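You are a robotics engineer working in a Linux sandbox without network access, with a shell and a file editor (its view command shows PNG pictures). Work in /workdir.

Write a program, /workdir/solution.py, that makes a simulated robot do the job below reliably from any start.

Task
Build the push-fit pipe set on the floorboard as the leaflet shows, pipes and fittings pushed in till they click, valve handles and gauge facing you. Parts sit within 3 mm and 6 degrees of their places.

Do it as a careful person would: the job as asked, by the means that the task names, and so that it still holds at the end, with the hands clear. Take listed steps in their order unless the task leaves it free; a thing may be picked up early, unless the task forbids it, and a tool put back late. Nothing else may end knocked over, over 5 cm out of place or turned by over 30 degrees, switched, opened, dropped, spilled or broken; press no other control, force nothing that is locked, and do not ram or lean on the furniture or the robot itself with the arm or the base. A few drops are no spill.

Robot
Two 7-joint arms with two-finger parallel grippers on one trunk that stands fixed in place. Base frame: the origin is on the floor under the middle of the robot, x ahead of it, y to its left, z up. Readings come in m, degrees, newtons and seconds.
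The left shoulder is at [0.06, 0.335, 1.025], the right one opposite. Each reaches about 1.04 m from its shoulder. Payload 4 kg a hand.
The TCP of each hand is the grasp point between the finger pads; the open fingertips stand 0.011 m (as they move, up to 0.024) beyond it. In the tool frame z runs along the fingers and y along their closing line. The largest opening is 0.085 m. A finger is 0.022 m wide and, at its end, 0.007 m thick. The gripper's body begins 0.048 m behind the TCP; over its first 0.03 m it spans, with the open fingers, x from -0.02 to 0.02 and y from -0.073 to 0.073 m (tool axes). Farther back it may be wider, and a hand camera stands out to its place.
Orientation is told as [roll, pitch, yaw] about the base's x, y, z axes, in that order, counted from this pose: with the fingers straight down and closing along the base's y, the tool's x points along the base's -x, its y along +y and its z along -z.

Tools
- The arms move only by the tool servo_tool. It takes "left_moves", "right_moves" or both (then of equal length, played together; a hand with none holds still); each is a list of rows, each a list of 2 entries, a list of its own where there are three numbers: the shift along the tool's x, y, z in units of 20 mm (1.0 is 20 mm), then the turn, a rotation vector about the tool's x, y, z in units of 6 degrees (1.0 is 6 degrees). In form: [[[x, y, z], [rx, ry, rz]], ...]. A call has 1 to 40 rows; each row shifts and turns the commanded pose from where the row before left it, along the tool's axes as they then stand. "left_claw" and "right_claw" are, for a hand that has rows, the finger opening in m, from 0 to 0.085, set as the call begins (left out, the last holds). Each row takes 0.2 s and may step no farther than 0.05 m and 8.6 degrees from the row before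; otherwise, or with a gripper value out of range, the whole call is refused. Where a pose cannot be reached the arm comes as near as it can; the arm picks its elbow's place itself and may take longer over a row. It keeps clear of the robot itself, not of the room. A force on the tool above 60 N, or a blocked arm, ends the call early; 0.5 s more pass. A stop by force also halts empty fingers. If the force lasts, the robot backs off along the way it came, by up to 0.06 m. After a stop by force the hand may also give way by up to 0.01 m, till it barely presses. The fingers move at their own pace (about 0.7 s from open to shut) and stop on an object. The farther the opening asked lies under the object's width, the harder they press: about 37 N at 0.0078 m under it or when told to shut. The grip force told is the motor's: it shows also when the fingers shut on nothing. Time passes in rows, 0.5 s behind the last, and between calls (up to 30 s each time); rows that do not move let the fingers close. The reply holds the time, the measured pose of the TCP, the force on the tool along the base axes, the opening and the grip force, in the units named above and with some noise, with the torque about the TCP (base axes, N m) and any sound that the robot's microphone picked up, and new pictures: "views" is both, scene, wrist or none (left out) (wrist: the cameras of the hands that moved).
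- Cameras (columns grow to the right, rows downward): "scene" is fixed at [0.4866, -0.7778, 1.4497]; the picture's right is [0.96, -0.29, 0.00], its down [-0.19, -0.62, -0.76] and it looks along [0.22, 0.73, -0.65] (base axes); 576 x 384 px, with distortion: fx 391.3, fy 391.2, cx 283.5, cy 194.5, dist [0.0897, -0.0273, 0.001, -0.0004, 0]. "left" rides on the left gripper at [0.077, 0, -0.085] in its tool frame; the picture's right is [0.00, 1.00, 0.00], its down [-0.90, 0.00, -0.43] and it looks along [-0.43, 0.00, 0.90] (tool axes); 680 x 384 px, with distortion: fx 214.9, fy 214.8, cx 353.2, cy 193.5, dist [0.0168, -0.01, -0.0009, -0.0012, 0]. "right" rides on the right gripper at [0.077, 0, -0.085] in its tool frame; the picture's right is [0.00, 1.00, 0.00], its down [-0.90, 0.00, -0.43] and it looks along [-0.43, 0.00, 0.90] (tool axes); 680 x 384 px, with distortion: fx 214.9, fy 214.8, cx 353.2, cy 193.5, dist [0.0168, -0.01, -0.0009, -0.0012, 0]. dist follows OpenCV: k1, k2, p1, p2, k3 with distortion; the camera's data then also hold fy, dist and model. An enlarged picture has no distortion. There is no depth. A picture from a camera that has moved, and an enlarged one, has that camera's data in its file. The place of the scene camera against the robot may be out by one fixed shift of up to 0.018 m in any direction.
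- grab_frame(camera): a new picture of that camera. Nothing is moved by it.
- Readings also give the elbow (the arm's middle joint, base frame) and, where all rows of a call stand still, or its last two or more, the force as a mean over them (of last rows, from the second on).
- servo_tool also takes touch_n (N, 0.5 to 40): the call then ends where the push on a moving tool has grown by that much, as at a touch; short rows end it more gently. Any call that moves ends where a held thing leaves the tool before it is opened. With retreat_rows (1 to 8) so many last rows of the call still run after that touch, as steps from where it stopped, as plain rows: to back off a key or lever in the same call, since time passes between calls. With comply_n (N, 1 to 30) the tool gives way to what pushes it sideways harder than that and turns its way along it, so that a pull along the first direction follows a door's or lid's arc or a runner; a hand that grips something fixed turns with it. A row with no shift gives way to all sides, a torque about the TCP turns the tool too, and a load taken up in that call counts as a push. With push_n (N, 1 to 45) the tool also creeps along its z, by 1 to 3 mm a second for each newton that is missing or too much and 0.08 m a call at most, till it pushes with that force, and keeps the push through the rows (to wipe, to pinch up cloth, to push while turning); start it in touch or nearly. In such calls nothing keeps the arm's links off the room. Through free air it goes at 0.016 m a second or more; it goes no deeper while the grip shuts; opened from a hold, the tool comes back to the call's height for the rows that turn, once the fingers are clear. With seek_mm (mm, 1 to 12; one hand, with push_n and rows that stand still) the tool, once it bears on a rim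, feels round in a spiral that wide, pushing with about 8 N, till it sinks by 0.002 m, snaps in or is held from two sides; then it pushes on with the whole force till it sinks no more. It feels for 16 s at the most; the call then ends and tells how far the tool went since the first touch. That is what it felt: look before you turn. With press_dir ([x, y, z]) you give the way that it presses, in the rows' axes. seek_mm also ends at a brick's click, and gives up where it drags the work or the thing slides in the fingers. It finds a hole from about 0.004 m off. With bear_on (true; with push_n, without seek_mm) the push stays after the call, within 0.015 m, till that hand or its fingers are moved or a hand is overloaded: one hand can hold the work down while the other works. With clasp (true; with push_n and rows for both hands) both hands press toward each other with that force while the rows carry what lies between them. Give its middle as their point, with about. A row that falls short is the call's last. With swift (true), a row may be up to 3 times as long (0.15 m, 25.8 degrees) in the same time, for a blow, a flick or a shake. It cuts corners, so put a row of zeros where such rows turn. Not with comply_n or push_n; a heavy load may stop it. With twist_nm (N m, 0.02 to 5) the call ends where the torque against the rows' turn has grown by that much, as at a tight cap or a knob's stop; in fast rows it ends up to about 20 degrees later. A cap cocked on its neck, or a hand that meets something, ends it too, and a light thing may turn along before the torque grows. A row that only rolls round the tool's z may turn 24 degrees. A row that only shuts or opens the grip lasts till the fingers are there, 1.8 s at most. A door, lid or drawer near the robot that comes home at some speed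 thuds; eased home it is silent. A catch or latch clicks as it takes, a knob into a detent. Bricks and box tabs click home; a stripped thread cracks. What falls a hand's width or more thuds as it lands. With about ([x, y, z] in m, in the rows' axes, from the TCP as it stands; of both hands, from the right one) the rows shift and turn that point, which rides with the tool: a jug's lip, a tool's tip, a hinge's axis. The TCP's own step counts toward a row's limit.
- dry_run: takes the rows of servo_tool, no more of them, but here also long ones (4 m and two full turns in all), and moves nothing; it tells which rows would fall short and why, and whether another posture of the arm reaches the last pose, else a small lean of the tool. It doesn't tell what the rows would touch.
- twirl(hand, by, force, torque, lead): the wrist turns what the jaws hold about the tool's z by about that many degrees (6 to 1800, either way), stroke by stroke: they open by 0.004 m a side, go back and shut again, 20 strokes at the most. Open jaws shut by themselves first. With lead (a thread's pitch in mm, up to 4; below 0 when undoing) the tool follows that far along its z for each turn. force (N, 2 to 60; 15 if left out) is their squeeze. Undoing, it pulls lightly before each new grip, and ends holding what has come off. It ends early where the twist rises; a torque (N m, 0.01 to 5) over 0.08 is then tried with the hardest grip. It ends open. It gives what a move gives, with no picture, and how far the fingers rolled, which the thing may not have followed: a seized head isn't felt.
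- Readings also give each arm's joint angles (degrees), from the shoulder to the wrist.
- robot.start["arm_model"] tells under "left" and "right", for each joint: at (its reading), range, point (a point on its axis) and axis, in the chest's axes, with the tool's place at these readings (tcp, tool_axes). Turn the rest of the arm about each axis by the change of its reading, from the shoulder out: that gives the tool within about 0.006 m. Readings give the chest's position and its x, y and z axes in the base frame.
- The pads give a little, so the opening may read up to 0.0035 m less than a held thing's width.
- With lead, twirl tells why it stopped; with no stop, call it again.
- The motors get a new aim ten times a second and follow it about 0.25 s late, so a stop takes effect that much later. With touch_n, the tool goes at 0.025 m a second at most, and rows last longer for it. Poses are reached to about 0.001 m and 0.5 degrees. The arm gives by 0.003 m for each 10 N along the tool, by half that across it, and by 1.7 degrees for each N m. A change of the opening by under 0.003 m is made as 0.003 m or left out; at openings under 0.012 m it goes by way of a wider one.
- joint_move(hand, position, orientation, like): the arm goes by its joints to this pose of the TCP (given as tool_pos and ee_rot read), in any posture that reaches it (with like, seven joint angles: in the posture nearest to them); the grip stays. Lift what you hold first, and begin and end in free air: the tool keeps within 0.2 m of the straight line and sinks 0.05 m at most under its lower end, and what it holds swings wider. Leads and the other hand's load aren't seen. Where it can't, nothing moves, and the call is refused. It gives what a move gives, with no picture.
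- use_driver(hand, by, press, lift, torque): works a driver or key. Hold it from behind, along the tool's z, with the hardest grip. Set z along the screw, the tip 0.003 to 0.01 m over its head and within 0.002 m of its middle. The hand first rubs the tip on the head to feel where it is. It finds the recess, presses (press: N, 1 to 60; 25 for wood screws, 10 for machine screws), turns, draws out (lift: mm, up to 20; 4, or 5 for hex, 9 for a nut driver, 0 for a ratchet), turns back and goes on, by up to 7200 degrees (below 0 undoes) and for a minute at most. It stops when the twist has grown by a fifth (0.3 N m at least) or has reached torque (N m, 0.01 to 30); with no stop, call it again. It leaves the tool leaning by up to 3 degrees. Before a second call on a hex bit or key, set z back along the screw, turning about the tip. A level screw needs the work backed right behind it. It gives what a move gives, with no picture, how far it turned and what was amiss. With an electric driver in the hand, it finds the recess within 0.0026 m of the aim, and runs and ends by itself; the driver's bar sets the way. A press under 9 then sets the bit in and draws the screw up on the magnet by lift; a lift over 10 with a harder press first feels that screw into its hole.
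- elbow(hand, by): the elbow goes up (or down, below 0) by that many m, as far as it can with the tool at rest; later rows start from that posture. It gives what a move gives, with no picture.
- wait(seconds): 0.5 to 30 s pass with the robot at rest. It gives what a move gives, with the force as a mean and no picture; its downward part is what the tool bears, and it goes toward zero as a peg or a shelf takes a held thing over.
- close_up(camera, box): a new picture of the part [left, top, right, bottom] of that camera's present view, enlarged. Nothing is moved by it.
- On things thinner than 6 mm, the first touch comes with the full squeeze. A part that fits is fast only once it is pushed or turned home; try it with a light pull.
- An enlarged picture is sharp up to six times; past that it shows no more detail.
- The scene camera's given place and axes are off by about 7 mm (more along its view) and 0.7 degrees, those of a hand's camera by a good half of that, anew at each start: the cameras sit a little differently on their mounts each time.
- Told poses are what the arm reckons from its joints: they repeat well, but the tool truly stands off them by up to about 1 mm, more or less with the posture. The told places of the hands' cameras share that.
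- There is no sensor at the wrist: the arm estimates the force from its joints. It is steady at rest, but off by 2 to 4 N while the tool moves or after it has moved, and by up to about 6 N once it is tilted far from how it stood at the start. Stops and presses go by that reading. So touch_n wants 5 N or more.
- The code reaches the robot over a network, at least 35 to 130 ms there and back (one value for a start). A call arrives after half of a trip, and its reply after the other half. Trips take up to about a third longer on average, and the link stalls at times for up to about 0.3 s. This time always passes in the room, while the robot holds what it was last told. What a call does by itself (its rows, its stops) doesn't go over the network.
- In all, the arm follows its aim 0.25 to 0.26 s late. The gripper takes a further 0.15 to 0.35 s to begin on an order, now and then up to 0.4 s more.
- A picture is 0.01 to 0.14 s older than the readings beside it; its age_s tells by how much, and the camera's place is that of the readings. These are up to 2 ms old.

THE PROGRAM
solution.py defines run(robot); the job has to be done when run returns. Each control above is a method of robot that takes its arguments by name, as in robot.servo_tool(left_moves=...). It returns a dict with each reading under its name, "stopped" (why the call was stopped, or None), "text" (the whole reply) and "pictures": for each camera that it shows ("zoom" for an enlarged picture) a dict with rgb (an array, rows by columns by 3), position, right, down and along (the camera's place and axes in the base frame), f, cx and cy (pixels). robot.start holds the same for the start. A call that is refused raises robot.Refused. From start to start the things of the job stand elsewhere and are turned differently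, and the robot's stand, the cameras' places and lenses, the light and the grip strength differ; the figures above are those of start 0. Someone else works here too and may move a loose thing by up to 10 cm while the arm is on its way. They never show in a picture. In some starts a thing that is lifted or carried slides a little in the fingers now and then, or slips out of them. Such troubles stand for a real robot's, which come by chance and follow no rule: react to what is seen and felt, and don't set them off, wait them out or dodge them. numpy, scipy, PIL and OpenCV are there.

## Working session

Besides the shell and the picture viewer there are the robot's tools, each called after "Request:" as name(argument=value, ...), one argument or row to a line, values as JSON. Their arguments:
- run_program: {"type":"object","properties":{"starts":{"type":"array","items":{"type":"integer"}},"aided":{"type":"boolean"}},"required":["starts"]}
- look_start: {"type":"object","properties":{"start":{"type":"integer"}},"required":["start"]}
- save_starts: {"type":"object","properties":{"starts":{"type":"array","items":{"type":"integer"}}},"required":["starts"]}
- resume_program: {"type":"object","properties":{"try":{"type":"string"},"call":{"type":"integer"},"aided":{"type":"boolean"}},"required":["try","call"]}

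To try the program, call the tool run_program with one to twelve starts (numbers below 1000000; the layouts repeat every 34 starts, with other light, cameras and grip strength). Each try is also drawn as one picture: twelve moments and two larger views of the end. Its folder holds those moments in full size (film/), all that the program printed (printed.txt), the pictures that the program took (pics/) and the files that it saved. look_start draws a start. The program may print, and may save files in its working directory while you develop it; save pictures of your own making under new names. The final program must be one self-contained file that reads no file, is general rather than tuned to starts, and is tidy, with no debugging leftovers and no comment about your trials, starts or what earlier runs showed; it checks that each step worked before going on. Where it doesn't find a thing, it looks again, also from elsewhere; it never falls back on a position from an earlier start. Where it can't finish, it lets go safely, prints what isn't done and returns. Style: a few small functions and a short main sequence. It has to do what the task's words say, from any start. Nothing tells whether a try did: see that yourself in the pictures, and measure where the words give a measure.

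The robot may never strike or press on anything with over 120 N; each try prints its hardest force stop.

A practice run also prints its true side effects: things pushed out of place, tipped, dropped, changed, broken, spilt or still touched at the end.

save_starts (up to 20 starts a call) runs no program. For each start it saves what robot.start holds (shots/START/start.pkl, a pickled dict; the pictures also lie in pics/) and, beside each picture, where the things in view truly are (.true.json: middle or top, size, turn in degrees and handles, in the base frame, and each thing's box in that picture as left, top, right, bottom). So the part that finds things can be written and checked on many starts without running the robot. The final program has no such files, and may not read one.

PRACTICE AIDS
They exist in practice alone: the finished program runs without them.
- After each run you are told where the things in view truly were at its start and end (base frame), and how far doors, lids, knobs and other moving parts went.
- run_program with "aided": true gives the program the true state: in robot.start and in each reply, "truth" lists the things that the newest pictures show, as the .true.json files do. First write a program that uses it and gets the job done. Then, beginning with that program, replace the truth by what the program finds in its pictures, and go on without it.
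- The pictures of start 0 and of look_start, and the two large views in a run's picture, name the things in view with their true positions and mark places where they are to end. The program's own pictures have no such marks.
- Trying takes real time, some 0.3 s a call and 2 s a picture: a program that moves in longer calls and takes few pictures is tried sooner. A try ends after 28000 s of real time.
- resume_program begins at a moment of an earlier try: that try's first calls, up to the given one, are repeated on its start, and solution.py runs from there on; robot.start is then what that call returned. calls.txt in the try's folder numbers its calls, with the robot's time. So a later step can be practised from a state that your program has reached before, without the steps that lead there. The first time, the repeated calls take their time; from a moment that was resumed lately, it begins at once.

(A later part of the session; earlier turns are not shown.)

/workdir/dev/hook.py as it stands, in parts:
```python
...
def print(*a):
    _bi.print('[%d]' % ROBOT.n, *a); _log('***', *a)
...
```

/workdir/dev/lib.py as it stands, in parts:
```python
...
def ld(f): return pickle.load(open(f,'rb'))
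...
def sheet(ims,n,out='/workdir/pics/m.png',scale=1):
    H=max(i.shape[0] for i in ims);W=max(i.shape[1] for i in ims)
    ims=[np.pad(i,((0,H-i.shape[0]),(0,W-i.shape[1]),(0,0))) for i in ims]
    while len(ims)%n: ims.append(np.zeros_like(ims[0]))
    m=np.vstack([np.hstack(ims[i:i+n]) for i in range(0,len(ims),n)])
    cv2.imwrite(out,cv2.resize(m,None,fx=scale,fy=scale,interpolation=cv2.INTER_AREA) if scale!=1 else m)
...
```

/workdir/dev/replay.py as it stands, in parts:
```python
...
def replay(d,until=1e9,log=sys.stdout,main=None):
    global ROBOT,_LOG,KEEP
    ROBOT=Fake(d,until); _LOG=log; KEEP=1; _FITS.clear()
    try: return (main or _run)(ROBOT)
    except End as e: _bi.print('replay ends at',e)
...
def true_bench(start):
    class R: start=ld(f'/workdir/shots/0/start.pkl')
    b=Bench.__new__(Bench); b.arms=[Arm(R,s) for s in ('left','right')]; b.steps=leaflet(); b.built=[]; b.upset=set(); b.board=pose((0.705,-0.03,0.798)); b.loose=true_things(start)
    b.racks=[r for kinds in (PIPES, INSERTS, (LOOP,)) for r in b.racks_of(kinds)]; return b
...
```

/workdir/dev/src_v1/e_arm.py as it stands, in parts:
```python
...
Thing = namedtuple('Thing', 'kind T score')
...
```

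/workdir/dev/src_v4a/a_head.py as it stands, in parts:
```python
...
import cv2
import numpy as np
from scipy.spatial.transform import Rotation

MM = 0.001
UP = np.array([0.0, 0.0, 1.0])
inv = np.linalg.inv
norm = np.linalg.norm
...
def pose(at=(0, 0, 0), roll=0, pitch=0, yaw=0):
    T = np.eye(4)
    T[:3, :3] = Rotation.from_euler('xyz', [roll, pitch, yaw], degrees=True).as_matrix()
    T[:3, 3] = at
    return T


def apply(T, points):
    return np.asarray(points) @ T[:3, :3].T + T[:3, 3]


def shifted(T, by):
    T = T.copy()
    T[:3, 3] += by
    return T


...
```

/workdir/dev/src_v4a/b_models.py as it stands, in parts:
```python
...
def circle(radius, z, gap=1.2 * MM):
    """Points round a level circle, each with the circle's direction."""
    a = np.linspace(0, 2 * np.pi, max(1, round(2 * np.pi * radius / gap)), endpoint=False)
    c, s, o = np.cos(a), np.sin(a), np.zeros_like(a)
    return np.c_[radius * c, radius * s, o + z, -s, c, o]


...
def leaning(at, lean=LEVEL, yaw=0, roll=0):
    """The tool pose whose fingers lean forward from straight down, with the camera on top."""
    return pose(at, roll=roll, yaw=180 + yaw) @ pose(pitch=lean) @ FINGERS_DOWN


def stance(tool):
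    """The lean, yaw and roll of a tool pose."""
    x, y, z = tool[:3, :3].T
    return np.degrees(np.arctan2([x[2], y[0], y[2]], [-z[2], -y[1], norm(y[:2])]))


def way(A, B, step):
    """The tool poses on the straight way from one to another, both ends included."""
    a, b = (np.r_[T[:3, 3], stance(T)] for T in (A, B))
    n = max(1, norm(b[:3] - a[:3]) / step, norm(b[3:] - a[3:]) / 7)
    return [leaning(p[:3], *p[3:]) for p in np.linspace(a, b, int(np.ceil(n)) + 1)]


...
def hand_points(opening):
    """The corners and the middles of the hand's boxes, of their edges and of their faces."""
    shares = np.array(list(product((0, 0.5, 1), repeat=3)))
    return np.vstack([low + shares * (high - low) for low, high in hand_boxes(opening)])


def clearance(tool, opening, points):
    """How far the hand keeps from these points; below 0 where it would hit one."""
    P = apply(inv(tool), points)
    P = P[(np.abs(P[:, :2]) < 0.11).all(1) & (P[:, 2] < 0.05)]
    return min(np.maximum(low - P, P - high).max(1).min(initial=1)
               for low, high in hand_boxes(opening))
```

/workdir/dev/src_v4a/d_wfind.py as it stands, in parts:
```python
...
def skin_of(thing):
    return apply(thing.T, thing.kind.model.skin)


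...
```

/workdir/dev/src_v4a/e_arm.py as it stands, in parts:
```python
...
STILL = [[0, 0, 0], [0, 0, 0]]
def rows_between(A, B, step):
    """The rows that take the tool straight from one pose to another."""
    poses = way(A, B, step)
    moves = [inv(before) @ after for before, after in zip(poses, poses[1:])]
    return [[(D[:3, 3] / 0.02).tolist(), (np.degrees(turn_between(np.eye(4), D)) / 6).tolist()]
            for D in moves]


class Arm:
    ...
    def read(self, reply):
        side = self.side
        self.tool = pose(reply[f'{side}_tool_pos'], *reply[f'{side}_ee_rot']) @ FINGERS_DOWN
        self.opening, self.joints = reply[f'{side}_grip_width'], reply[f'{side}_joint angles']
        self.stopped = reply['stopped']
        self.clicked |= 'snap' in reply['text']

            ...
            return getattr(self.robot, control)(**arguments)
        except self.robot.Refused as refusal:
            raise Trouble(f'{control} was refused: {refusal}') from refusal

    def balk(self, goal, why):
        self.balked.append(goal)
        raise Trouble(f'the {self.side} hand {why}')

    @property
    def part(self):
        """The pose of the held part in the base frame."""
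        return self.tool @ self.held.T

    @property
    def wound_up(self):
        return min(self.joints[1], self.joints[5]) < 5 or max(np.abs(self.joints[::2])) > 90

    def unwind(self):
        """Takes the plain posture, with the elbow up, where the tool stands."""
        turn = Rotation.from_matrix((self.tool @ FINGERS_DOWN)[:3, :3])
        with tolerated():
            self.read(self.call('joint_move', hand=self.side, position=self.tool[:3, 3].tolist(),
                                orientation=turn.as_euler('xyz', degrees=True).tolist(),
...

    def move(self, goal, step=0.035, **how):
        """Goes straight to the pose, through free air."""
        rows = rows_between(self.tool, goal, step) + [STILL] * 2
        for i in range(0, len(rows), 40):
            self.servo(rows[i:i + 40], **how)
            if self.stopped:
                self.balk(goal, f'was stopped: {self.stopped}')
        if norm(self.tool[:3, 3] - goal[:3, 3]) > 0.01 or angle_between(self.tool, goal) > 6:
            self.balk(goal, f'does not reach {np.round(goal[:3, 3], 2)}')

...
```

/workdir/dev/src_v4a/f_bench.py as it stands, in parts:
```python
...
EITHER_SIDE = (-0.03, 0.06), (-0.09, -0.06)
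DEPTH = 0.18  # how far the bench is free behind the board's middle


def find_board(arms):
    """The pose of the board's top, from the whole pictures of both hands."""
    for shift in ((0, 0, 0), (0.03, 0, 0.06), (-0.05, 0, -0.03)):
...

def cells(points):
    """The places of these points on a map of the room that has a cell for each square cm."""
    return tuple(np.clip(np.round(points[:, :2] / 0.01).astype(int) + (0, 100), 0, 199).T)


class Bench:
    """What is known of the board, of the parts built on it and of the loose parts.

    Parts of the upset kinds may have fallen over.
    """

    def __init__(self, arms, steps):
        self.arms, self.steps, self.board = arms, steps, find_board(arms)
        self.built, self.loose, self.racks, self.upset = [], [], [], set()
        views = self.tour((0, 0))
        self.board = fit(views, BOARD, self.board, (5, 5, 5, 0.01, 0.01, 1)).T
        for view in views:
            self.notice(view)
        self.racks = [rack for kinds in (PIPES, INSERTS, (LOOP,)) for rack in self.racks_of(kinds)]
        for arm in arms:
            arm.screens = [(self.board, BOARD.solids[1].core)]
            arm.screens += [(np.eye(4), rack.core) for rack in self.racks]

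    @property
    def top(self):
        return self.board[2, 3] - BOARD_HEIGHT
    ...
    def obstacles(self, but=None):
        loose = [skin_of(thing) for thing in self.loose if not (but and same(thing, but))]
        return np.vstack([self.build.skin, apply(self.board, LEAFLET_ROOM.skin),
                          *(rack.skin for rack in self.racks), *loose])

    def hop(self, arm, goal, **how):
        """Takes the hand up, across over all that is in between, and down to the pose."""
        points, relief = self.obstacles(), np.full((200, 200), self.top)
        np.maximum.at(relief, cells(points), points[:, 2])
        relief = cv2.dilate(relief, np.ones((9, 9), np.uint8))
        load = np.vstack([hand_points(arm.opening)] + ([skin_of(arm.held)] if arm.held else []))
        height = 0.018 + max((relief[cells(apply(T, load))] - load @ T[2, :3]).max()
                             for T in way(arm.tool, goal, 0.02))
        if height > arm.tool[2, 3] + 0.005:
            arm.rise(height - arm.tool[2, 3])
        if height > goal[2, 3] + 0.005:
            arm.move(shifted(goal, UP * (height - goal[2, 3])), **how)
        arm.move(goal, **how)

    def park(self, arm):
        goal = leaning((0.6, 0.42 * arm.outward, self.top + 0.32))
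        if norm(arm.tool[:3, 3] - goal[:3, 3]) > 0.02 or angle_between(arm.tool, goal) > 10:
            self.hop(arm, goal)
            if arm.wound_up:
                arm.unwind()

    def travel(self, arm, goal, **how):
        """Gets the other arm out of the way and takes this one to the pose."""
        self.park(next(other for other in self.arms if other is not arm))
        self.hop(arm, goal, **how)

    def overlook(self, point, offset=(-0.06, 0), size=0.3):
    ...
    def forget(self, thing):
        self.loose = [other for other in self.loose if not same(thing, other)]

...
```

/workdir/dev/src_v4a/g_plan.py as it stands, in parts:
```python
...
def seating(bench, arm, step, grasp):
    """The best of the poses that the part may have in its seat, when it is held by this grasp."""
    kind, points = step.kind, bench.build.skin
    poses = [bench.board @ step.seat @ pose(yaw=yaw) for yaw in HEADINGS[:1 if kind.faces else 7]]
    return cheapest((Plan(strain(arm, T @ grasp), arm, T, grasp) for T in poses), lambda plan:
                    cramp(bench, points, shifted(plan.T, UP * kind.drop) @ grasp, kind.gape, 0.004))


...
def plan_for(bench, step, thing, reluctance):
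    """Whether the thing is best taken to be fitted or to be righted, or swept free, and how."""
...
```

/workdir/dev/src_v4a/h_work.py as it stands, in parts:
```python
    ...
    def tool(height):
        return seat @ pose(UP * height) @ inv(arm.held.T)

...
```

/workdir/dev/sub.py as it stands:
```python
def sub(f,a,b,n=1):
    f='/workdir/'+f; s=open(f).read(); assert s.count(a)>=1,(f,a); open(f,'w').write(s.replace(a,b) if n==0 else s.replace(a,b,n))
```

```bash
cd /workdir && export OMP_NUM_THREADS=1 OPENBLAS_NUM_THREADS=1 && grep -n "red valve" runs/031_start73/log.txt | cut -c1-170 | head -50; python3 - <<'E'
exec(open('/workdir/dev/lib.py').read())
for e in ld('dev/ex073.pk'): print(e['n'],e['name'],e['score'],np.round(e['seed']*1000),e['truth'] and (np.round(np.array(e['truth']['centre'])*1000),e['truth'].get('tilt')))
E
```

```text
187: 453 red valve at [ 767. -331.  776.] score 0.85 tilt 0: right direct cost 0.2 l25 y5 r-0
191: 461 *** the red valve slipped out of the fingers
192: 469    examine  0.00 red valve seed [ 727. -290.  760.] at [ 711. -284.  741.] tilt 3 TRUE off [-15.   9. -23.] tilt 90 yaw -128 (6s)
193: 473    examine  0.00 red valve seed [ 767. -314.  746.] at [ 742. -309.  740.] tilt 5 TRUE off [ 16. -16. -24.] tilt 90 yaw -128 (7s)
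194: 477    examine  0.00 red valve seed [ 595. -174.  794.] at [ 626. -193.  793.] tilt 3 TRUE off [-100.  100.   29.] tilt 90 yaw -128 (6s)
195: 481    examine  0.00 red valve seed [ 619. -214.  836.] at [ 663. -184.  802.] tilt 2 TRUE off [-63. 109.  38.] tilt 90 yaw -128 (7s)
196: 485    examine  0.00 red valve seed [ 687. -266.  746.] at [ 713. -285.  740.] tilt 2 TRUE off [-13.   8. -24.] tilt 90 yaw -128 (6s)
197: 507    examine  0.00 red valve seed [ 731. -294.  767.] at [ 711. -283.  741.] tilt 3 TRUE off [-15.  10. -23.] tilt 90 yaw -128 (6s)
198: 511    examine  0.00 red valve seed [ 571. -154.  822.] at [ 537. -136.  847.] tilt 8 TRUE off [-189.  157.   83.] tilt 90 yaw -128 (6s)
199: 515    examine  0.00 red valve seed [ 691. -270.  774.] at [ 715. -286.  741.] tilt 5 TRUE off [-11.   7. -23.] tilt 90 yaw -128 (6s)
200: 520    examine  0.00 red valve seed [578. 214. 745.] at [607. 222. 716.] tilt 2 TRUE off [-119.  515.  -48.] tilt 90 yaw -128 (6s)
201: 526    examine  0.00 red valve seed [ 539. -190.  745.] at [ 505. -181.  736.] tilt 1 TRUE off [-221.  112.  -28.] tilt 90 yaw -128 (6s)
202: 548    examine  0.00 red valve seed [ 731. -298.  767.] at [ 711. -283.  747.] tilt 2 TRUE off [-15.  10. -17.] tilt 90 yaw -128 (6s)
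203: 552    examine  0.00 red valve seed [ 583. -134.  745.] at [ 598. -156.  718.] tilt 4 TRUE off [-128.  137.  -46.] tilt 90 yaw -128 (6s)
204: 556    examine  0.00 red valve seed [ 691. -274.  802.] at [ 708. -277.  800.] tilt 5 TRUE off [-18.  16.  36.] tilt 90 yaw -128 (6s)
205: 560    examine  0.00 red valve seed [ 883. -238.  753.] at [ 903. -242.  751.] tilt 3 TRUE off [177.  51. -13.] tilt 90 yaw -128 (6s)
206: 564    examine  0.00 red valve seed [ 567. -178.  801.] at [ 533. -200.  822.] tilt 5 TRUE off [-193.   93.   58.] tilt 90 yaw -128 (6s)
207: 586    examine  0.00 red valve seed [ 727. -294.  781.] at [ 712. -284.  739.] tilt 2 TRUE off [-14.   9. -25.] tilt 90 yaw -128 (6s)
208: 590    examine  0.00 red valve seed [ 579. -130.  745.] at [ 604. -156.  748.] tilt 3 TRUE off [-122.  137.  -16.] tilt 90 yaw -128 (6s)
209: 595    examine  0.00 red valve seed [ 679. -290.  837.] at [ 695. -273.  858.] tilt 5 TRUE off [-31.  20.  94.] tilt 90 yaw -128 (8s)
210: 599    examine  0.00 red valve seed [ 711. -338.  837.] at [ 724. -304.  816.] tilt 5 TRUE off [ -2. -11.  52.] tilt 90 yaw -128 (6s)
211: 603    examine  0.00 red valve seed [ 563. -174.  822.] at [ 529. -166.  786.] tilt 6 TRUE off [-197.  127.   22.] tilt 90 yaw -128 (6s)
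212: 603 *** the red valve could not be fitted
213: 604 *** not fitted: red valve, blue valve, gauge loop
52 thin red pipe 0.9 [782. 178. 745.] (array([766., 175., 748.]), 90)
77 thin red pipe 0.91 [582. -30. 759.] (array([596., -30., 748.]), 90)
101 thin red pipe 0.91 [ 639. -510.  781.] (array([ 636., -508.,  784.]), 0)
377 stop end 0.81 [ 620. -386.  754.] (array([ 621., -385.,  755.]), 0)
408 stop end 0.02 [ 591. -174.  787.] None
412 stop end 0.34 [ 495. -382.  760.] None
416 stop end 0.38 [ 883. -246.  746.] None
420 stop end 0.02 [ 547. -194.  836.] None
424 stop end 0.04 [ 543. -222.  836.] None
430 stop end 0.8 [ 548. -441.  754.] (array([ 548., -441.,  755.]), 0)
469 red valve 0.0 [ 727. -290.  760.] (array([ 726., -293.,  764.]), 90)
473 red valve 0.0 [ 767. -314.  746.] (array([ 726., -293.,  764.]), 90)
477 red valve 0.0 [ 595. -174.  794.] None
481 red valve 0.0 [ 619. -214.  836.] None
485 red valve 0.0 [ 687. -266.  746.] (array([ 726., -293.,  764.]), 90)
507 red valve 0.0 [ 731. -294.  767.] (array([ 726., -293.,  764.]), 90)
511 red valve 0.0 [ 571. -154.  822.] None
515 red valve 0.0 [ 691. -270.  774.] (array([ 726., -293.,  764.]), 90)
520 red valve 0.0 [578. 214. 745.] None
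526 red valve 0.0 [ 539. -190.  745.] None
548 red valve 0.0 [ 731. -298.  767.] (array([ 726., -293.,  764.]), 90)
552 red valve 0.0 [ 583. -134.  745.] None
556 red valve 0.0 [ 691. -274.  802.] (array([ 726., -293.,  764.]), 90)
560 red valve 0.0 [ 883. -238.  753.] None
564 red valve 0.0 [ 567. -178.  801.] None
586 red valve 0.0 [ 727. -294.  781.] (array([ 726., -293.,  764.]), 90)
590 red valve 0.0 [ 579. -130.  745.] None
595 red valve 0.0 [ 679. -290.  837.] (array([ 726., -293.,  764.]), 90)
599 red valve 0.0 [ 711. -338.  837.] (array([ 726., -293.,  764.]), 90)
603 red valve 0.0 [ 563. -174.  822.] None
```

```bash
cd /workdir && export OMP_NUM_THREADS=1 OPENBLAS_NUM_THREADS=1 && python3 - <<'E'
exec(open('/workdir/dev/lib.py').read())
for f in ('ex024','valves','pipes'): print(f,len(ld(f'dev/{f}.pk')))
E
time timeout 560 python3 dev/t17.py dev/ex024.pk | tail -30
```

```text
ex024 137
valves 18
pipes 103
024_start35 598 red valve      score 0.18 (0.18) tilt  11 head  120 mark 0.00 0.00 true 180 err [  10.   -9. -109.] seed [ 33. -38. -69.]
024_start35 715 red valve      score 0.16 (0.21) tilt  30 head -145 mark 0.00 0.00 true 180 err [ 18.  28. -27.] seed [ 57. -10. -55.]
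024_start37 227 thin collar    score 0.76 (0.76) tilt 175 head  -35 mark 0.00 0.00 true 180 err [ 0. -1.  1.] seed [-8. -5. 50.]
024_start39 513 gauge loop     score 0.79 (0.79) tilt   0 head -158 mark 0.00 0.00 no truth
024_start40 81 thin red pipe  score 0.36 (0.28) tilt  91 head  127 mark 0.62 0.38 true  90 err [-8. -1. 42.] seed [-39. -29.  73.]
024_start40 478 wide insert    score 0.48 (0.48) tilt  72 head    2 mark 0.00 0.00 no truth
137 cases 6 bad; mean time 4.0
real	4m44.351s
user	9m13.768s
sys	0m1.906s
```

```bash
cd /workdir && cat dev/drop4.py dev/t21.py dev/falls.py; grep -h "slipped" runs/0{21,22,23,25,26,27,28,29,30,31}*/log.txt | wc -l
```

```text
# where do parts end that fall from different routes?
import random as _random
_N = {'thin collar': 'thin pipe collar', 'wide collar': 'wide pipe collar', 'thin insert': 'thin pipe insert', 'wide insert': 'wide pipe insert', 'stop end': 'push-fit stop end',
      'red valve': 'red service valve', 'blue valve': 'blue service valve'}
CONDS = {'now': (0.66, 0.896, 0), 'low': (0.615, 0.758, 0), 'rise': (0.615, 0.85, 1), 'mid': (0.64, 0.816, 0)}
def _run(robot):
    rnd = _random.Random(int(abs(robot.start['left_tool_pos'][0] * 1e4 + robot.start['right_tool_pos'][1] * 1e5)))
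    arms, steps = [Arm(robot, side) for side in ('left', 'right')], leaflet()
    for arm in arms:
        arm.wake()
    bench = Bench(arms, steps); out = []
    things = [t for t in bench.loose if t.kind not in COLLARS and t.kind is not LOOP and t.score > 0.5]
    things.sort(key=lambda t: [s.kind for s in steps].index(t.kind))
    for thing in things:
        step = next(s for s in steps if s.kind is thing.kind)
        try:
            plan = plan_for(bench, step, thing, 99)
            if plan.aim != 'fit': continue
            arm = plan.arm; pick(bench, thing.kind, plan)
            for attempt in range(20):
                cond = rnd.choice(list(CONDS)); x, z, up = CONDS[cond]; y = rnd.uniform(-0.08, 0.02) + 0.09 * arm.outward * (not up)
                others = [t for t in robot.last['truth'] if t['foot_top_z'][0] < 0.77 and t['centre'][2] > 0.7 and norm(np.array(t['centre']) - arm.part[:3, 3]) > 0.06]
                if not any(abs(t['centre'][0] - x) < 0.05 and -0.05 - 0.17 * (not up) < (t['centre'][1] - y) * arm.outward < 0.05 and t['foot_top_z'][1] > z - 0.003 for t in others): break
            R = seating(bench, arm, step, inv(arm.held.T)).T
            goal = shifted(R, np.array([x, y, z]) - R[:3, 3]) @ inv(arm.held.T)
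            bench.travel(arm, shifted(goal, UP * max(0, 0.9 - z)))
            arm.move(goal)
            name = _N.get(thing.kind.name, thing.kind.name); get = lambda: [t for t in robot.last.get('truth') or [] if t['name'] == name]
            rest = sorted(get(), key=lambda t: norm(np.array(t['centre']) - arm.part[:3, 3]))[1:]
            arm.held = None
            end = shifted(goal, UP * 0.08 if up else (0, -0.14 * arm.outward, 0.012))
            arm.servo(rows_between(arm.tool, end, 0.02 if up else 0.036), claw=WIDEST)
            arm.rise(0.98 - arm.tool[2, 3]); robot.wait(seconds=2)
            new = [t for t in get() if not any(norm(np.array(t['centre']) - o['centre']) < 0.004 for o in rest)]
            t = min(new, key=lambda t: norm(np.array(t['centre'][:2]) - (x, y))) if new else None
            out.append((thing.kind.name, cond, x, y, arm.outward, t)); _pk.dump(out, open('drops.pk', 'wb'))
            _log('FALL', thing.kind.name, cond, x, round(y, 3), t and t['centre'])
        except Trouble as t:
            _log('trouble', t)
            for a in arms:
                a.set_fingers(WIDEST); a.rise(max(0.01, 0.98 - a.tool[2, 3]))
exec(open('/workdir/dev/lib.py').read())
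E=[e for pat in sys.argv[1:] for f in sorted(glob.glob(f'/workdir/runs/{pat}*/drops.pk')) for e in ld(f)]
for c in dict.fromkeys(e[1] for e in E):
    print(c)
    for name,cond,x,y,o,t in sorted(E,key=lambda e:e[0].split()[-1]):
        if cond==c: print('  %-14s'%name,'None' if not t else '%s d %s %s'%(np.round(np.array(t['centre'])*1000),np.round((np.array(t['centre'][:2])-(x,y))*(1000,-1000*o)),'FLOOR' if t['centre'][2]<0.5 else 'UNDER' if t['centre'][0]>0.66 and t['centre'][2]<0.78 and abs(t['centre'][1]+0.03)<0.165 else ''))
"""where dropped parts end"""
exec(open('/workdir/dev/lib.py').read())
import re,os
NAMES={'thin collar': 'thin pipe collar', 'wide collar': 'wide pipe collar', 'thin insert': 'thin pipe insert', 'wide insert': 'wide pipe insert', 'stop end': 'push-fit stop end','red valve': 'red service valve', 'blue valve': 'blue service valve', 'gauge loop': 'copper test loop'}
out=ld('/workdir/dev/falls.pk') if os.path.exists('/workdir/dev/falls.pk') else {}
for f in sorted(glob.glob('/workdir/runs/*/printed.txt')):
    d=f.split('/')[-2]
    if d in out: continue
    ev=re.findall(r'\[(\d+)\] (?:the (.*) slipped out|forced drop of the (.*))',open(f).read()); out[d]=[]
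    if not ev or not os.path.exists(f'/workdir/runs/{d}/rec.pk'): continue
    R=records(d)
    for n,a,b in ev:
        n=int(n); name=a or b; tn=NAMES.get(name,name); name_,k,r=R[n]; side='left' if 'left_moves' in k else 'right'
        m=n-1 if a else n-2
        while side+'_tool_pos' not in R[m][2]: m-=1
        get=lambda i:[t for t in R[i][2].get('truth') or [] if t['name']==tn]
        before=get(m); p0=np.array(R[m][2][side+'_tool_pos']); p1=np.array(r[side+'_tool_pos'])
        others=sorted(before,key=lambda t:norm(t['centre']-p0))[1:]
        end=None
        for i in range(n+1,min(n+9,len(R))):
            c=[t for t in get(i) if not any(norm(np.array(t['centre'])-o['centre'])<0.004 for o in others)]
            if c: end=min(c,key=lambda t:norm(t['centre']-p1))
        out[d].append(dict(n=n,name=name,real=bool(a),p0=p0,p1=p1,end=end,stopped=r['stopped'],rows=len(k[side+'_moves']),dt=r['clock']-R[m][2]['clock']))
pickle.dump(out,open('/workdir/dev/falls.pk','wb'))
E=[dict(e,d=d) for d in out for e in out[d]]
if __name__=='__main__':
    for e in E:
        if e['real']: print(e['d'],e['n'],'%-14s'%e['name'],np.round(e['p0']*1000),np.round(e['p1']*1000),'rows',e['rows'],'dt %.1f'%e['dt'],e['end'] and (np.round(np.array(e['end']['centre'])*1000),e['end'].get('tilt')),str(e['stopped'])[:30])
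    for k in ('pipe','collar','insert','stop','valve','loop'):
        D=[(norm((e['end']['centre']-e['p1'])[:2]),e['end']['centre'][2]) for e in E if k in e['name'] and e['end']]
        print(k,len(D),np.round(np.percentile([d[0] for d in D],[25,50,75,90,100])*1000),'floor',sum(d[1]<0.5 for d in D))
22
```

```bash
cd /workdir && python3 - <<'E'
exec(open('dev/sub.py').read())
sub('src/a_head.py','''import numpy as np
from scipy.spatial''','''import numpy as np
from scipy.ndimage import grey_dilation, maximum_filter1d
from scipy.spatial''')
sub('src/b_models.py','''    """The corners and the middles of the hand's boxes, of their edges and of their faces."""
    shares = np.array(list(product((0, 0.5, 1), repeat=3)))
''','''    """Points on the faces of the hand's boxes."""
    shares = np.array([s for s in product(np.linspace(0, 1, 5), repeat=3) if 0 in s or 1 in s])
''')
sub('src/e_arm.py','''    def move(self, goal, step=0.035, **how):
        """Goes straight to the pose, through free air."""
        rows = rows_between(self.tool, goal, step) + [STILL] * 2
        for i in range(0, len(rows), 40):
''','''    def move(self, goal, step=0.035, via=(), **how):
        """Goes straight to the pose, or by way of others, through free air."""
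        legs = zip((self.tool, *via), (*via, goal))
        rows = [row for A, B in legs for row in rows_between(A, B, step)] + [STILL] * 2
        for i in range(0, len(rows), 40):
''')
sub('src/f_bench.py','''DEPTH = 0.18  # how far the bench is free behind the board's middle
''','''DEPTH = 0.18  # how far the bench is free behind the board's middle
LANE = 0.09  # how far before the board's middle parts are carried past it
CELL = 0.01  # the grain of the maps of the room
HEADWAY = 0.018  # how high the hand and its load pass over things
''')
sub('src/f_bench.py','''def cells(points):
    """The places of these points on a map of the room that has a cell for each square cm."""
    return tuple(np.clip(np.round(points[:, :2] / 0.01).astype(int) + (0, 100), 0, 199).T)
''','''def cells(points):
    """The places of these points on a map of the room."""
    return tuple(np.clip(np.round(points[..., :2] / CELL).astype(int) + (0, 100), 0, 199).T)


def lowest_passage(relief, load):
    """For each place on the map, the height at which these points, set there, clear the relief."""
    underside = np.full((81, 81), np.inf)
    np.minimum.at(underside, tuple(40 - np.round(load[:, :2].T / CELL).astype(int)), load[:, 2])
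    return HEADWAY + grey_dilation(relief, footprint=underside < np.inf, structure=-underside)


def cheapest_path(toll, start, end):
    """The cells of the path over a map on which the least toll is paid."""
    cost, square = np.full(toll.shape, 1e9), np.ones((3, 3), np.uint8)
    cross = cv2.getStructuringElement(cv2.MORPH_CROSS, (3, 3))
    for _ in range(len(toll)):
        cost = np.minimum(cv2.erode(cost, cross) + toll, cv2.erode(cost, square) + 1.4 * toll)
        cost[end] = 0
    path = [start]
    while path[-1] != end:
        x, y = path[-1]
        path.append(min(product((x - 1, x, x + 1), (y - 1, y, y + 1)), key=lambda cell: cost[cell]))
    return np.array(path)
''')
sub('src/f_bench.py','''    def hop(self, arm, goal, **how):
        """Takes the hand up, across over all that is in between, and down to the pose."""
        points, relief = self.obstacles(), np.full((200, 200), self.top)
        np.maximum.at(relief, cells(points), points[:, 2])
        relief = cv2.dilate(relief, np.ones((9, 9), np.uint8))
        load = np.vstack([hand_points(arm.opening)] + ([skin_of(arm.held)] if arm.held else []))
        height = 0.018 + max((relief[cells(apply(T, load))] - load @ T[2, :3]).max()
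                             for T in way(arm.tool, goal, 0.02))
''','''    def relief(self, margin):
        """The map of the heights of all things, each widened by so many cells."""
        points, heights = self.obstacles(), np.full((200, 200), self.top)
        np.maximum.at(heights, cells(points), points[:, 2])
        return cv2.dilate(heights, np.ones((2 * margin + 1,) * 2, np.uint8))

    def hop(self, arm, goal, **how):
        """Takes the hand up, across over all that is in between, and down to the pose."""
        relief, load = self.relief(4), arm.load
        height = HEADWAY + max((relief[cells(apply(T, load))] - load @ T[2, :3]).max()
                               for T in way(arm.tool, goal, 0.02))
''')
sub('src/f_bench.py','''    def park(self, arm):
''','''    def carry(self, arm, goal):
        """Takes a part to the pose, low and away from the bench's edge in case that it falls."""
        ends = np.array([arm.tool[:3, 3], goal[:3, 3]])
        load = np.vstack([arm.load @ T[:3, :3].T for T in way(arm.tool, goal, np.inf)])
        heights = np.maximum(lowest_passage(self.relief(2), load), ends[:, 2].min())
        outside = np.maximum(self.board[0, 3] - LANE - CELL * np.indices(heights.shape)[0], 0)
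        path = cheapest_path(1 + (heights - heights.min() + 2 * outside) / CELL, *zip(*cells(ends)))
        points = np.c_[ends[0, :2] + CELL * (path - path[0]), heights[tuple(path.T)]]
        points[-2:, 2] = np.maximum(points[-2:, 2], ends[1, 2])
        points[:, 2] = maximum_filter1d(points[:, 2], 5)
        points = np.vstack([points[:-1:2], (*ends[1, :2], points[-1, 2])])
        stances = np.linspace(stance(arm.tool), stance(goal), len(points))
        arm.move(goal, 0.03, [leaning(point, *angles) for point, angles in zip(points, stances)])

    def park(self, arm):
''')
sub('src/f_bench.py','''        self.park(next(other for other in self.arms if other is not arm))
        self.hop(arm, goal, **how)
''','''        self.park(next(other for other in self.arms if other is not arm))
        (self.carry if arm.held else self.hop)(arm, goal, **how)
''')
sub('src/e_arm.py','''    @property
    def wound_up(self):''','''    @property
    def load(self):
        """Points on the hand and on what it holds, in the tool frame."""
        return np.vstack([hand_points(self.opening)] + ([skin_of(self.held)] if self.held else []))

    @property
    def wound_up(self):''')
E
cat > dev/t25.py <<'E'
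"""carry routes over true layouts: exact clearance, picture"""
exec(open('/workdir/dev/replay.py').read())
from scipy.spatial import cKDTree
class ROBOT: n=0
_LOG=open('/dev/null','w')
ims=[]
for st in range(int(sys.argv[1]),int(sys.argv[2])):
    b=true_bench(st); out=[]; im=np.full((480,1200,3),255,np.uint8)
    px=lambda p:(int(600-p[1]*1000),int((0.95-p[0])*1000))
    for p in b.obstacles()[::3]:
        if p[2]<0.9: cv2.circle(im,px(p),1,(170,170,170),-1)
    cv2.line(im,px((0.51,0.6)),px((0.51,-0.6)),(0,0,0),1)
    for i,s in enumerate(b.steps):
        near=apply(b.board,s.seat[:3,3]); c=[t for t in b.loose if t.kind is s.kind]
        if c:
            t=min(c,key=lambda t:norm(t.T[:3,3]-near))
            p=plan_for(b,s,t,25); b.forget(t); arm=p.arm
            if p.aim=='fit':
                arm.tool=shifted(p.T@p.grasp,UP*(s.kind.sunk+0.01)); arm.opening=s.kind.width; arm.held=Thing(s.kind,inv(p.grasp),1)
                seat=seating(b,arm,s,p.grasp).T; goal=seat@pose((-0.045,0,s.depth+0.02))@p.grasp
                got={}
                arm.move=lambda goal,step,via: got.update(poses=[arm.tool]+[T for A,B in zip((arm.tool,*via),(*via,goal)) for T in way(A,B,step)[1:]])
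                t0=time.process_time(); b.carry(arm,goal); dt=time.process_time()-t0
                P=got['poses']; X=np.array([np.r_[T[:3,3],stance(T)] for T in P+[P[-1]]*2])
                X=np.array([np.interp(np.arange(0,len(X)-1,0.25),np.arange(len(X)),x) for x in X.T]).T
                Y=X.copy()
                for k in range(1,len(X)): Y[k]=Y[k-1]+(X[k]-Y[k-1])*0.3   # lag
                obs=b.obstacles(); tree=cKDTree(obs); skin=skin_of(arm.held); cl=[]
                for y in Y[6::2]:
                    T=leaning(y[:3],*y[3:]); cl.append((clearance(T,arm.opening,obs),tree.query(apply(T,skin))[0].min()))
                cl=np.array(cl).min(0)*1000; F=np.array([(T@arm.held.T)[:3,3] for T in P])
                for A,B in zip(F,F[1:]):
                    h=np.clip((B[2]-0.755)/0.12,0,1); cv2.line(im,px(A),px(B),(int(255*(1-h)),int(200*(1-abs(2*h-1))),int(255*h)),2)
                out.append((s.kind.name,len(P),cl,F[:,0].min(),F[:,2].max()-F[-1,2],dt)); arm.held=None
        b.built.append(Thing(s.kind,b.board@s.seat,1))
    if int(sys.argv[2])-int(sys.argv[1])<3:
        for o in out: _bi.print('%-15s rows %2d clear %s xmin %.3f over %.3f  %.1fs'%o)
    _bi.print(st,'hand %.1f part %.1f xmin %.3f rows %d'%(*np.min([o[2] for o in out],0),min(o[3] for o in out),max(o[1] for o in out))); ims.append(im)
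sheet(ims[:4],1,scale=0.9)
E
export OMP_NUM_THREADS=1 OPENBLAS_NUM_THREADS=1; time python3 dev/t25.py 0 2
```

```text
thin red pipe   rows 11 clear [28.539 17.995] xmin 0.660 over 0.000  0.2s
wide red pipe   rows 31 clear [21.802 16.269] xmin 0.625 over 0.000  0.2s
wide blue pipe  rows 25 clear [38.831 16.27 ] xmin 0.660 over 0.000  0.2s
thin blue pipe  rows 29 clear [40.548 17.999] xmin 0.625 over 0.000  0.2s
thin collar     rows 20 clear [14.699 17.876] xmin 0.655 over 0.000  0.2s
wide collar     rows 18 clear [23.776 22.442] xmin 0.597 over 0.000  0.2s
wide collar     rows 28 clear [26.696 18.034] xmin 0.570 over 0.000  0.2s
thin collar     rows 19 clear [23.725 26.63 ] xmin 0.612 over 0.000  0.2s
thin insert     rows 13 clear [26.38  28.452] xmin 0.612 over 0.000  0.2s
wide insert     rows 20 clear [17.34  16.302] xmin 0.618 over 0.000  0.2s
wide insert     rows 24 clear [21.322 16.283] xmin 0.618 over 0.000  0.2s
thin insert     rows 28 clear [20.86  16.466] xmin 0.622 over 0.000  0.2s
stop end        rows 34 clear [15.364 31.809] xmin 0.605 over 0.000  0.2s
stop end        rows 28 clear [20.439 29.918] xmin 0.613 over 0.000  0.2s
red valve       rows 27 clear [20.039 22.785] xmin 0.617 over 0.000  0.2s
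blue valve      rows 24 clear [20.975  3.411] xmin 0.614 over 0.000  0.2s
gauge loop      rows 32 clear [30.533 16.283] xmin 0.615 over 0.000  0.2s
0 hand 14.7 part 3.4 xmin 0.570 rows 34
thin red pipe   rows 11 clear [28.539 17.995] xmin 0.660 over 0.000  0.2s
wide red pipe   rows 31 clear [21.802 16.269] xmin 0.625 over 0.000  0.2s
wide blue pipe  rows 25 clear [38.831 16.27 ] xmin 0.660 over 0.000  0.2s
thin blue pipe  rows 29 clear [40.548 17.999] xmin 0.625 over 0.000  0.2s
thin collar     rows 21 clear [14.657 16.333] xmin 0.654 over 0.000  0.2s
wide collar     rows 20 clear [21.48  22.411] xmin 0.607 over 0.000  0.2s
wide collar     rows 30 clear [16.61  17.664] xmin 0.604 over 0.000  0.2s
thin collar     rows 17 clear [22.904 25.901] xmin 0.614 over 0.000  0.2s
thin insert     rows 13 clear [26.38  28.452] xmin 0.612 over 0.000  0.2s
wide insert     rows 20 clear [17.34  16.302] xmin 0.618 over 0.000  0.2s
wide insert     rows 24 clear [21.322 16.283] xmin 0.618 over 0.000  0.2s
thin insert     rows 28 clear [20.86  16.466] xmin 0.622 over 0.000  0.2s
stop end        rows 30 clear [17.072 25.986] xmin 0.567 over 0.000  0.2s
stop end        rows 25 clear [18.827 27.966] xmin 0.615 over 0.000  0.2s
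red valve       rows 25 clear [25.791 23.845] xmin 0.615 over 0.000  0.2s
blue valve      rows 29 clear [23.545 11.09 ] xmin 0.612 over 0.000  0.2s
gauge loop      rows 32 clear [30.533 16.283] xmin 0.615 over 0.000  0.2s
1 hand 14.7 part 11.1 xmin 0.567 rows 32
real	0m20.014s
user	0m18.821s
sys	0m0.259s
```

View /workdir/pics/m.png

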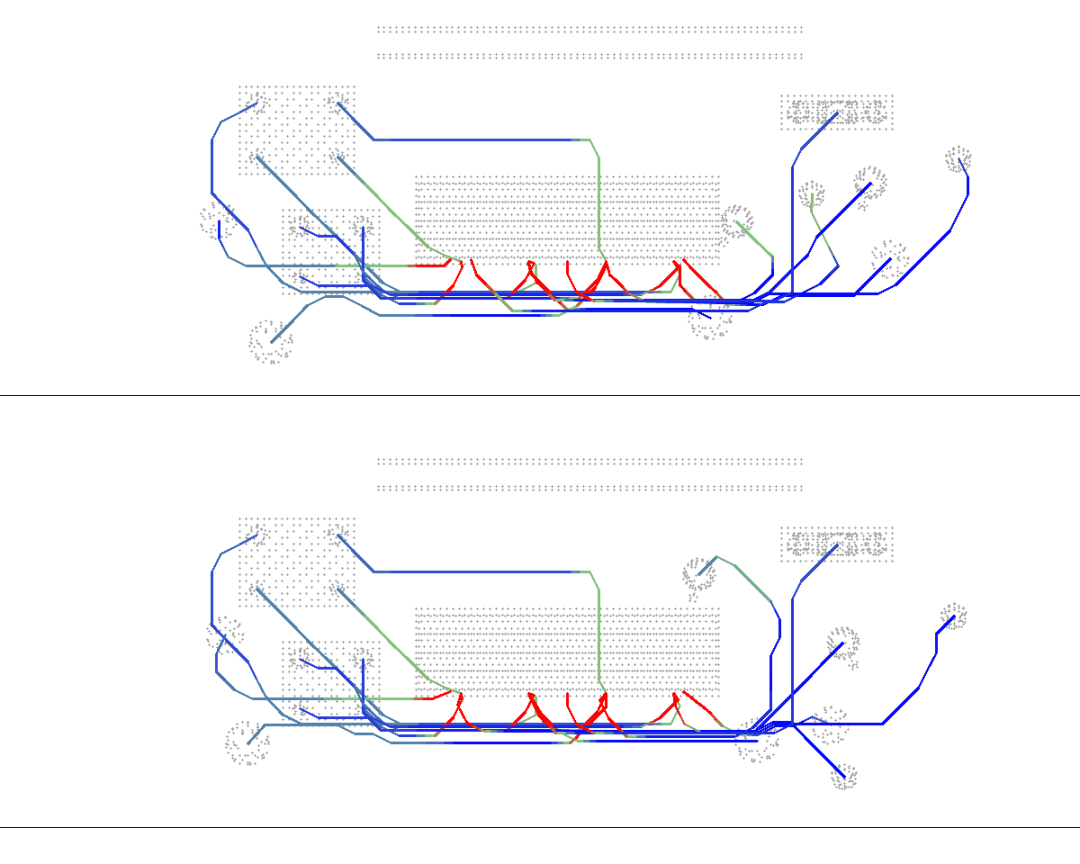

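```bash
cd /workdir && export OMP_NUM_THREADS=1 OPENBLAS_NUM_THREADS=1; python3 dev/falls.py | cut -c1-190; python3 dev/t25.py 2 20 | cut -c1-60
```

```text
020_start0 176 wide collar    [563. 299. 772.] [562. 299. 879.] rows 10 dt 1.8 (array([569., 300., 745.]), 0) stopped in row 6 (left hand): 
021_start16 395 gauge loop     [ 820. -330.  838.] [ 820. -330.  863.] rows 6 dt 1.8 None stopped in row 6 (right hand):
021_start2 133 thin collar    [695. 352. 922.] [681. 256. 923.] rows 10 dt 1.0 (array([693., 381., 745.]), 180) stopped in row 4 (left hand): 
022_start35 328 stop end       [ 741. -460.  779.] [ 742. -460.  944.] rows 7 dt 1.6 (array([ 733., -466.,  754.]), 90) stopped in row 6 (right hand):
022_start35 395 gauge loop     [ 819. -330.  862.] [ 820. -330.  940.] rows 5 dt 1.3 None stopped in row 5 (right hand):
023_start41 243 wide insert    [694. 196. 812.] [694. 197. 939.] rows 9 dt 2.4 (array([831.,  65., 750.]), 84) stopped in row 9 (left hand): 
024_start35 112 thin blue pipe [769. 314. 856.] [768. 313. 954.] rows 8 dt 1.6 (array([692., 313., 748.]), 90) stopped in row 6 (left hand): 
024_start35 365 thin insert    [633. 266. 810.] [634. 266. 941.] rows 9 dt 2.0 (array([680., 343., 746.]), 85) stopped in row 8 (left hand): 
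024_start36 158 wide collar    [ 570. -237.  774.] [ 570. -238.  833.] rows 10 dt 1.1 (array([ 577., -234.,  745.]), 0) stopped in row 4 (right hand):
024_start36 305 thin insert    [635. 266. 942.] [ 651. -125.  940.] rows 14 dt 3.0 (array([ 628., -106.,  746.]), 85) stopped in row 12 (left hand):
024_start40 61 thin red pipe  [770. 224. 952.] [671. 104. 954.] rows 8 dt 1.9 (array([649., 219., 764.]), 90) stopped in row 6 (left hand): 
024_start40 248 thin collar    [ 603. -238.  776.] [ 603. -238.  919.] rows 8 dt 2.2 (array([ 609., -239.,  745.]), 0) stopped in row 8 (right hand):
028_start47 59 thin red pipe  [718. 330. 768.] [718. 330. 796.] rows 7 dt 1.4 (array([728., 293., 748.]), 90) stopped in row 5 (left hand): 
028_start47 466 thin insert    [632. 389. 804.] [632. 389. 917.] rows 8 dt 1.9 (array([633., 390., 746.]), 85) stopped in row 8 (left hand): 
030_start52 133 thin collar    [704. 338. 776.] [704. 338. 881.] rows 9 dt 1.8 (array([706., 335., 745.]), 0) stopped in row 6 (left hand): 
030_start53 178 wide collar    [ 606. -147.  918.] [648.  -9. 919.] rows 7 dt 1.5 (array([636., -52., 745.]), 0) stopped in row 5 (right hand):
030_start53 317 wide insert    [696. 198. 939.] [674.  90. 941.] rows 8 dt 1.3 (array([333., 257.,  14.]), 180) stopped in row 4 (left hand): 
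030_start53 794 blue valve     [ 731. -241.  825.] [ 732. -240.  838.] rows 4 dt 2.1 (array([ 738., -238.,  776.]), 0) stopped in row 4 (right hand):
031_start68 137 thin blue pipe [ 703. -147.  969.] [604. 400. 970.] rows 20 dt 4.0 (array([  6., 392.,   8.]), 90) stopped in row 17 (left hand):
031_start73 44 thin red pipe  [772. 225. 952.] [693. 132. 953.] rows 8 dt 1.2 (array([766., 175., 748.]), 90) stopped in row 5 (left hand): 
031_start73 461 red valve      [ 765. -332.  821.] [ 764. -331.  898.] rows 10 dt 1.4 (array([ 726., -293.,  764.]), 90) stopped in row 5 (right hand):
031_start75 43 thin red pipe  [771. 224. 857.] [771. 224. 952.] rows 7 dt 1.6 (array([733., 223., 772.]), 101) stopped in row 6 (left hand): 
031_start75 238 thin collar    [ 733. -243.  777.] [ 733. -242.  852.] rows 9 dt 1.5 (array([ 733., -239.,  745.]), 0) stopped in row 5 (right hand):
031_start75 431 blue valve     [ 810. -170.  818.] [ 809. -170.  930.] rows 10 dt 1.8 (array([913., -96., 755.]), 90) stopped in row 7 (right hand):
031_start75 478 blue valve     [ 589.  387. 1015.] [ 638.   48. 1014.] rows 16 dt 3.0 (array([428., -25.,  15.]), 90) stopped in row 11 (left hand):
031_start76 88 wide blue pipe [831. 225. 879.] [831. 225. 964.] rows 8 dt 1.3 (array([781., 236., 779.]), 90) stopped in row 5 (left hand): 
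031_start76 476 gauge loop     [ 819. -329.  862.] [ 819. -329.  932.] rows 11 dt 1.4 None stopped in row 4 (right hand):
031_start76 532 gauge loop     [ 550. -331.  784.] [ 552. -330. 1011.] rows 15 dt 3.3 None stopped in row 13 (left hand):
031_start76 549 gauge loop     [ 565. -342.  786.] [ 566. -342.  868.] rows 15 dt 1.7 None stopped in row 5 (left hand): 
pipe 24 [  4.  12.  53.  83. 598.] floor 1
collar 31 [  5.   7.  29.  70. 126.] floor 0
insert 37 [  7.  23.  60. 178. 380.] floor 2
stop 16 [  9.  20.  70. 114. 273.] floor 0
valve 24 [ 40.  58.  74. 111. 223.] floor 1
2 hand 14.6 part 3.2 xmin 0.555 rows 36
3 hand 16.2 part 16.3 xmin 0.559 rows 47
4 hand 8.6 part 2.8 xmin 0.551 rows 35
5 hand 14.2 part 9.4 xmin 0.548 rows 32
6 hand 13.6 part 16.3 xmin 0.565 rows 33
7 hand 11.9 part 16.3 xmin 0.565 rows 33
8 hand 17.3 part 16.3 xmin 0.556 rows 39
9 hand 7.6 part 2.9 xmin 0.562 rows 44
10 hand 3.3 part 5.6 xmin 0.552 rows 36
11 hand 6.9 part 7.5 xmin 0.562 rows 34
12 hand 9.7 part 16.3 xmin 0.569 rows 32
13 hand 14.7 part 16.3 xmin 0.575 rows 43
14 hand 12.5 part 16.3 xmin 0.565 rows 34
15 hand 8.5 part 1.3 xmin 0.571 rows 33
16 hand 14.3 part 16.3 xmin 0.585 rows 37
17 hand 13.9 part 16.3 xmin 0.583 rows 44
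18 hand 14.6 part 8.4 xmin 0.558 rows 35
19 hand 14.3 part 16.3 xmin 0.558 rows 38Traceback (most recent call last):
  File "/workdir/dev/falls.py", line 31, in <module>
    print(k,len(D),np.round(np.percentile([d[0] for d in D],[25,50,75,90,100])*1000),'floor',sum(d[1]<0.5 for d in D))
                            ~~~~~~~~~~~~~^^^^^^^^^^^^^^^^^^^^^^^^^^^^^^^^^^^^^
    return _quantile_unchecked(
        a, q, axis, out, overwrite_input, method, keepdims, weights)
    return _ureduce(a,
                    func=_quantile_ureduce_func,
    ...<5 lines>...
                    overwrite_input=overwrite_input,
                    method=method)
    r = func(a, **kwargs)
    result = _quantile(arr,
                       quantiles=q,
    ...<2 lines>...
                       out=out,
                       weights=wgt)
    slices_having_nans = np.isnan(arr[-1, ...])
                                  ~~~^^^^^^^^^
IndexError: index -1 is out of bounds for axis 0 with size 0
```

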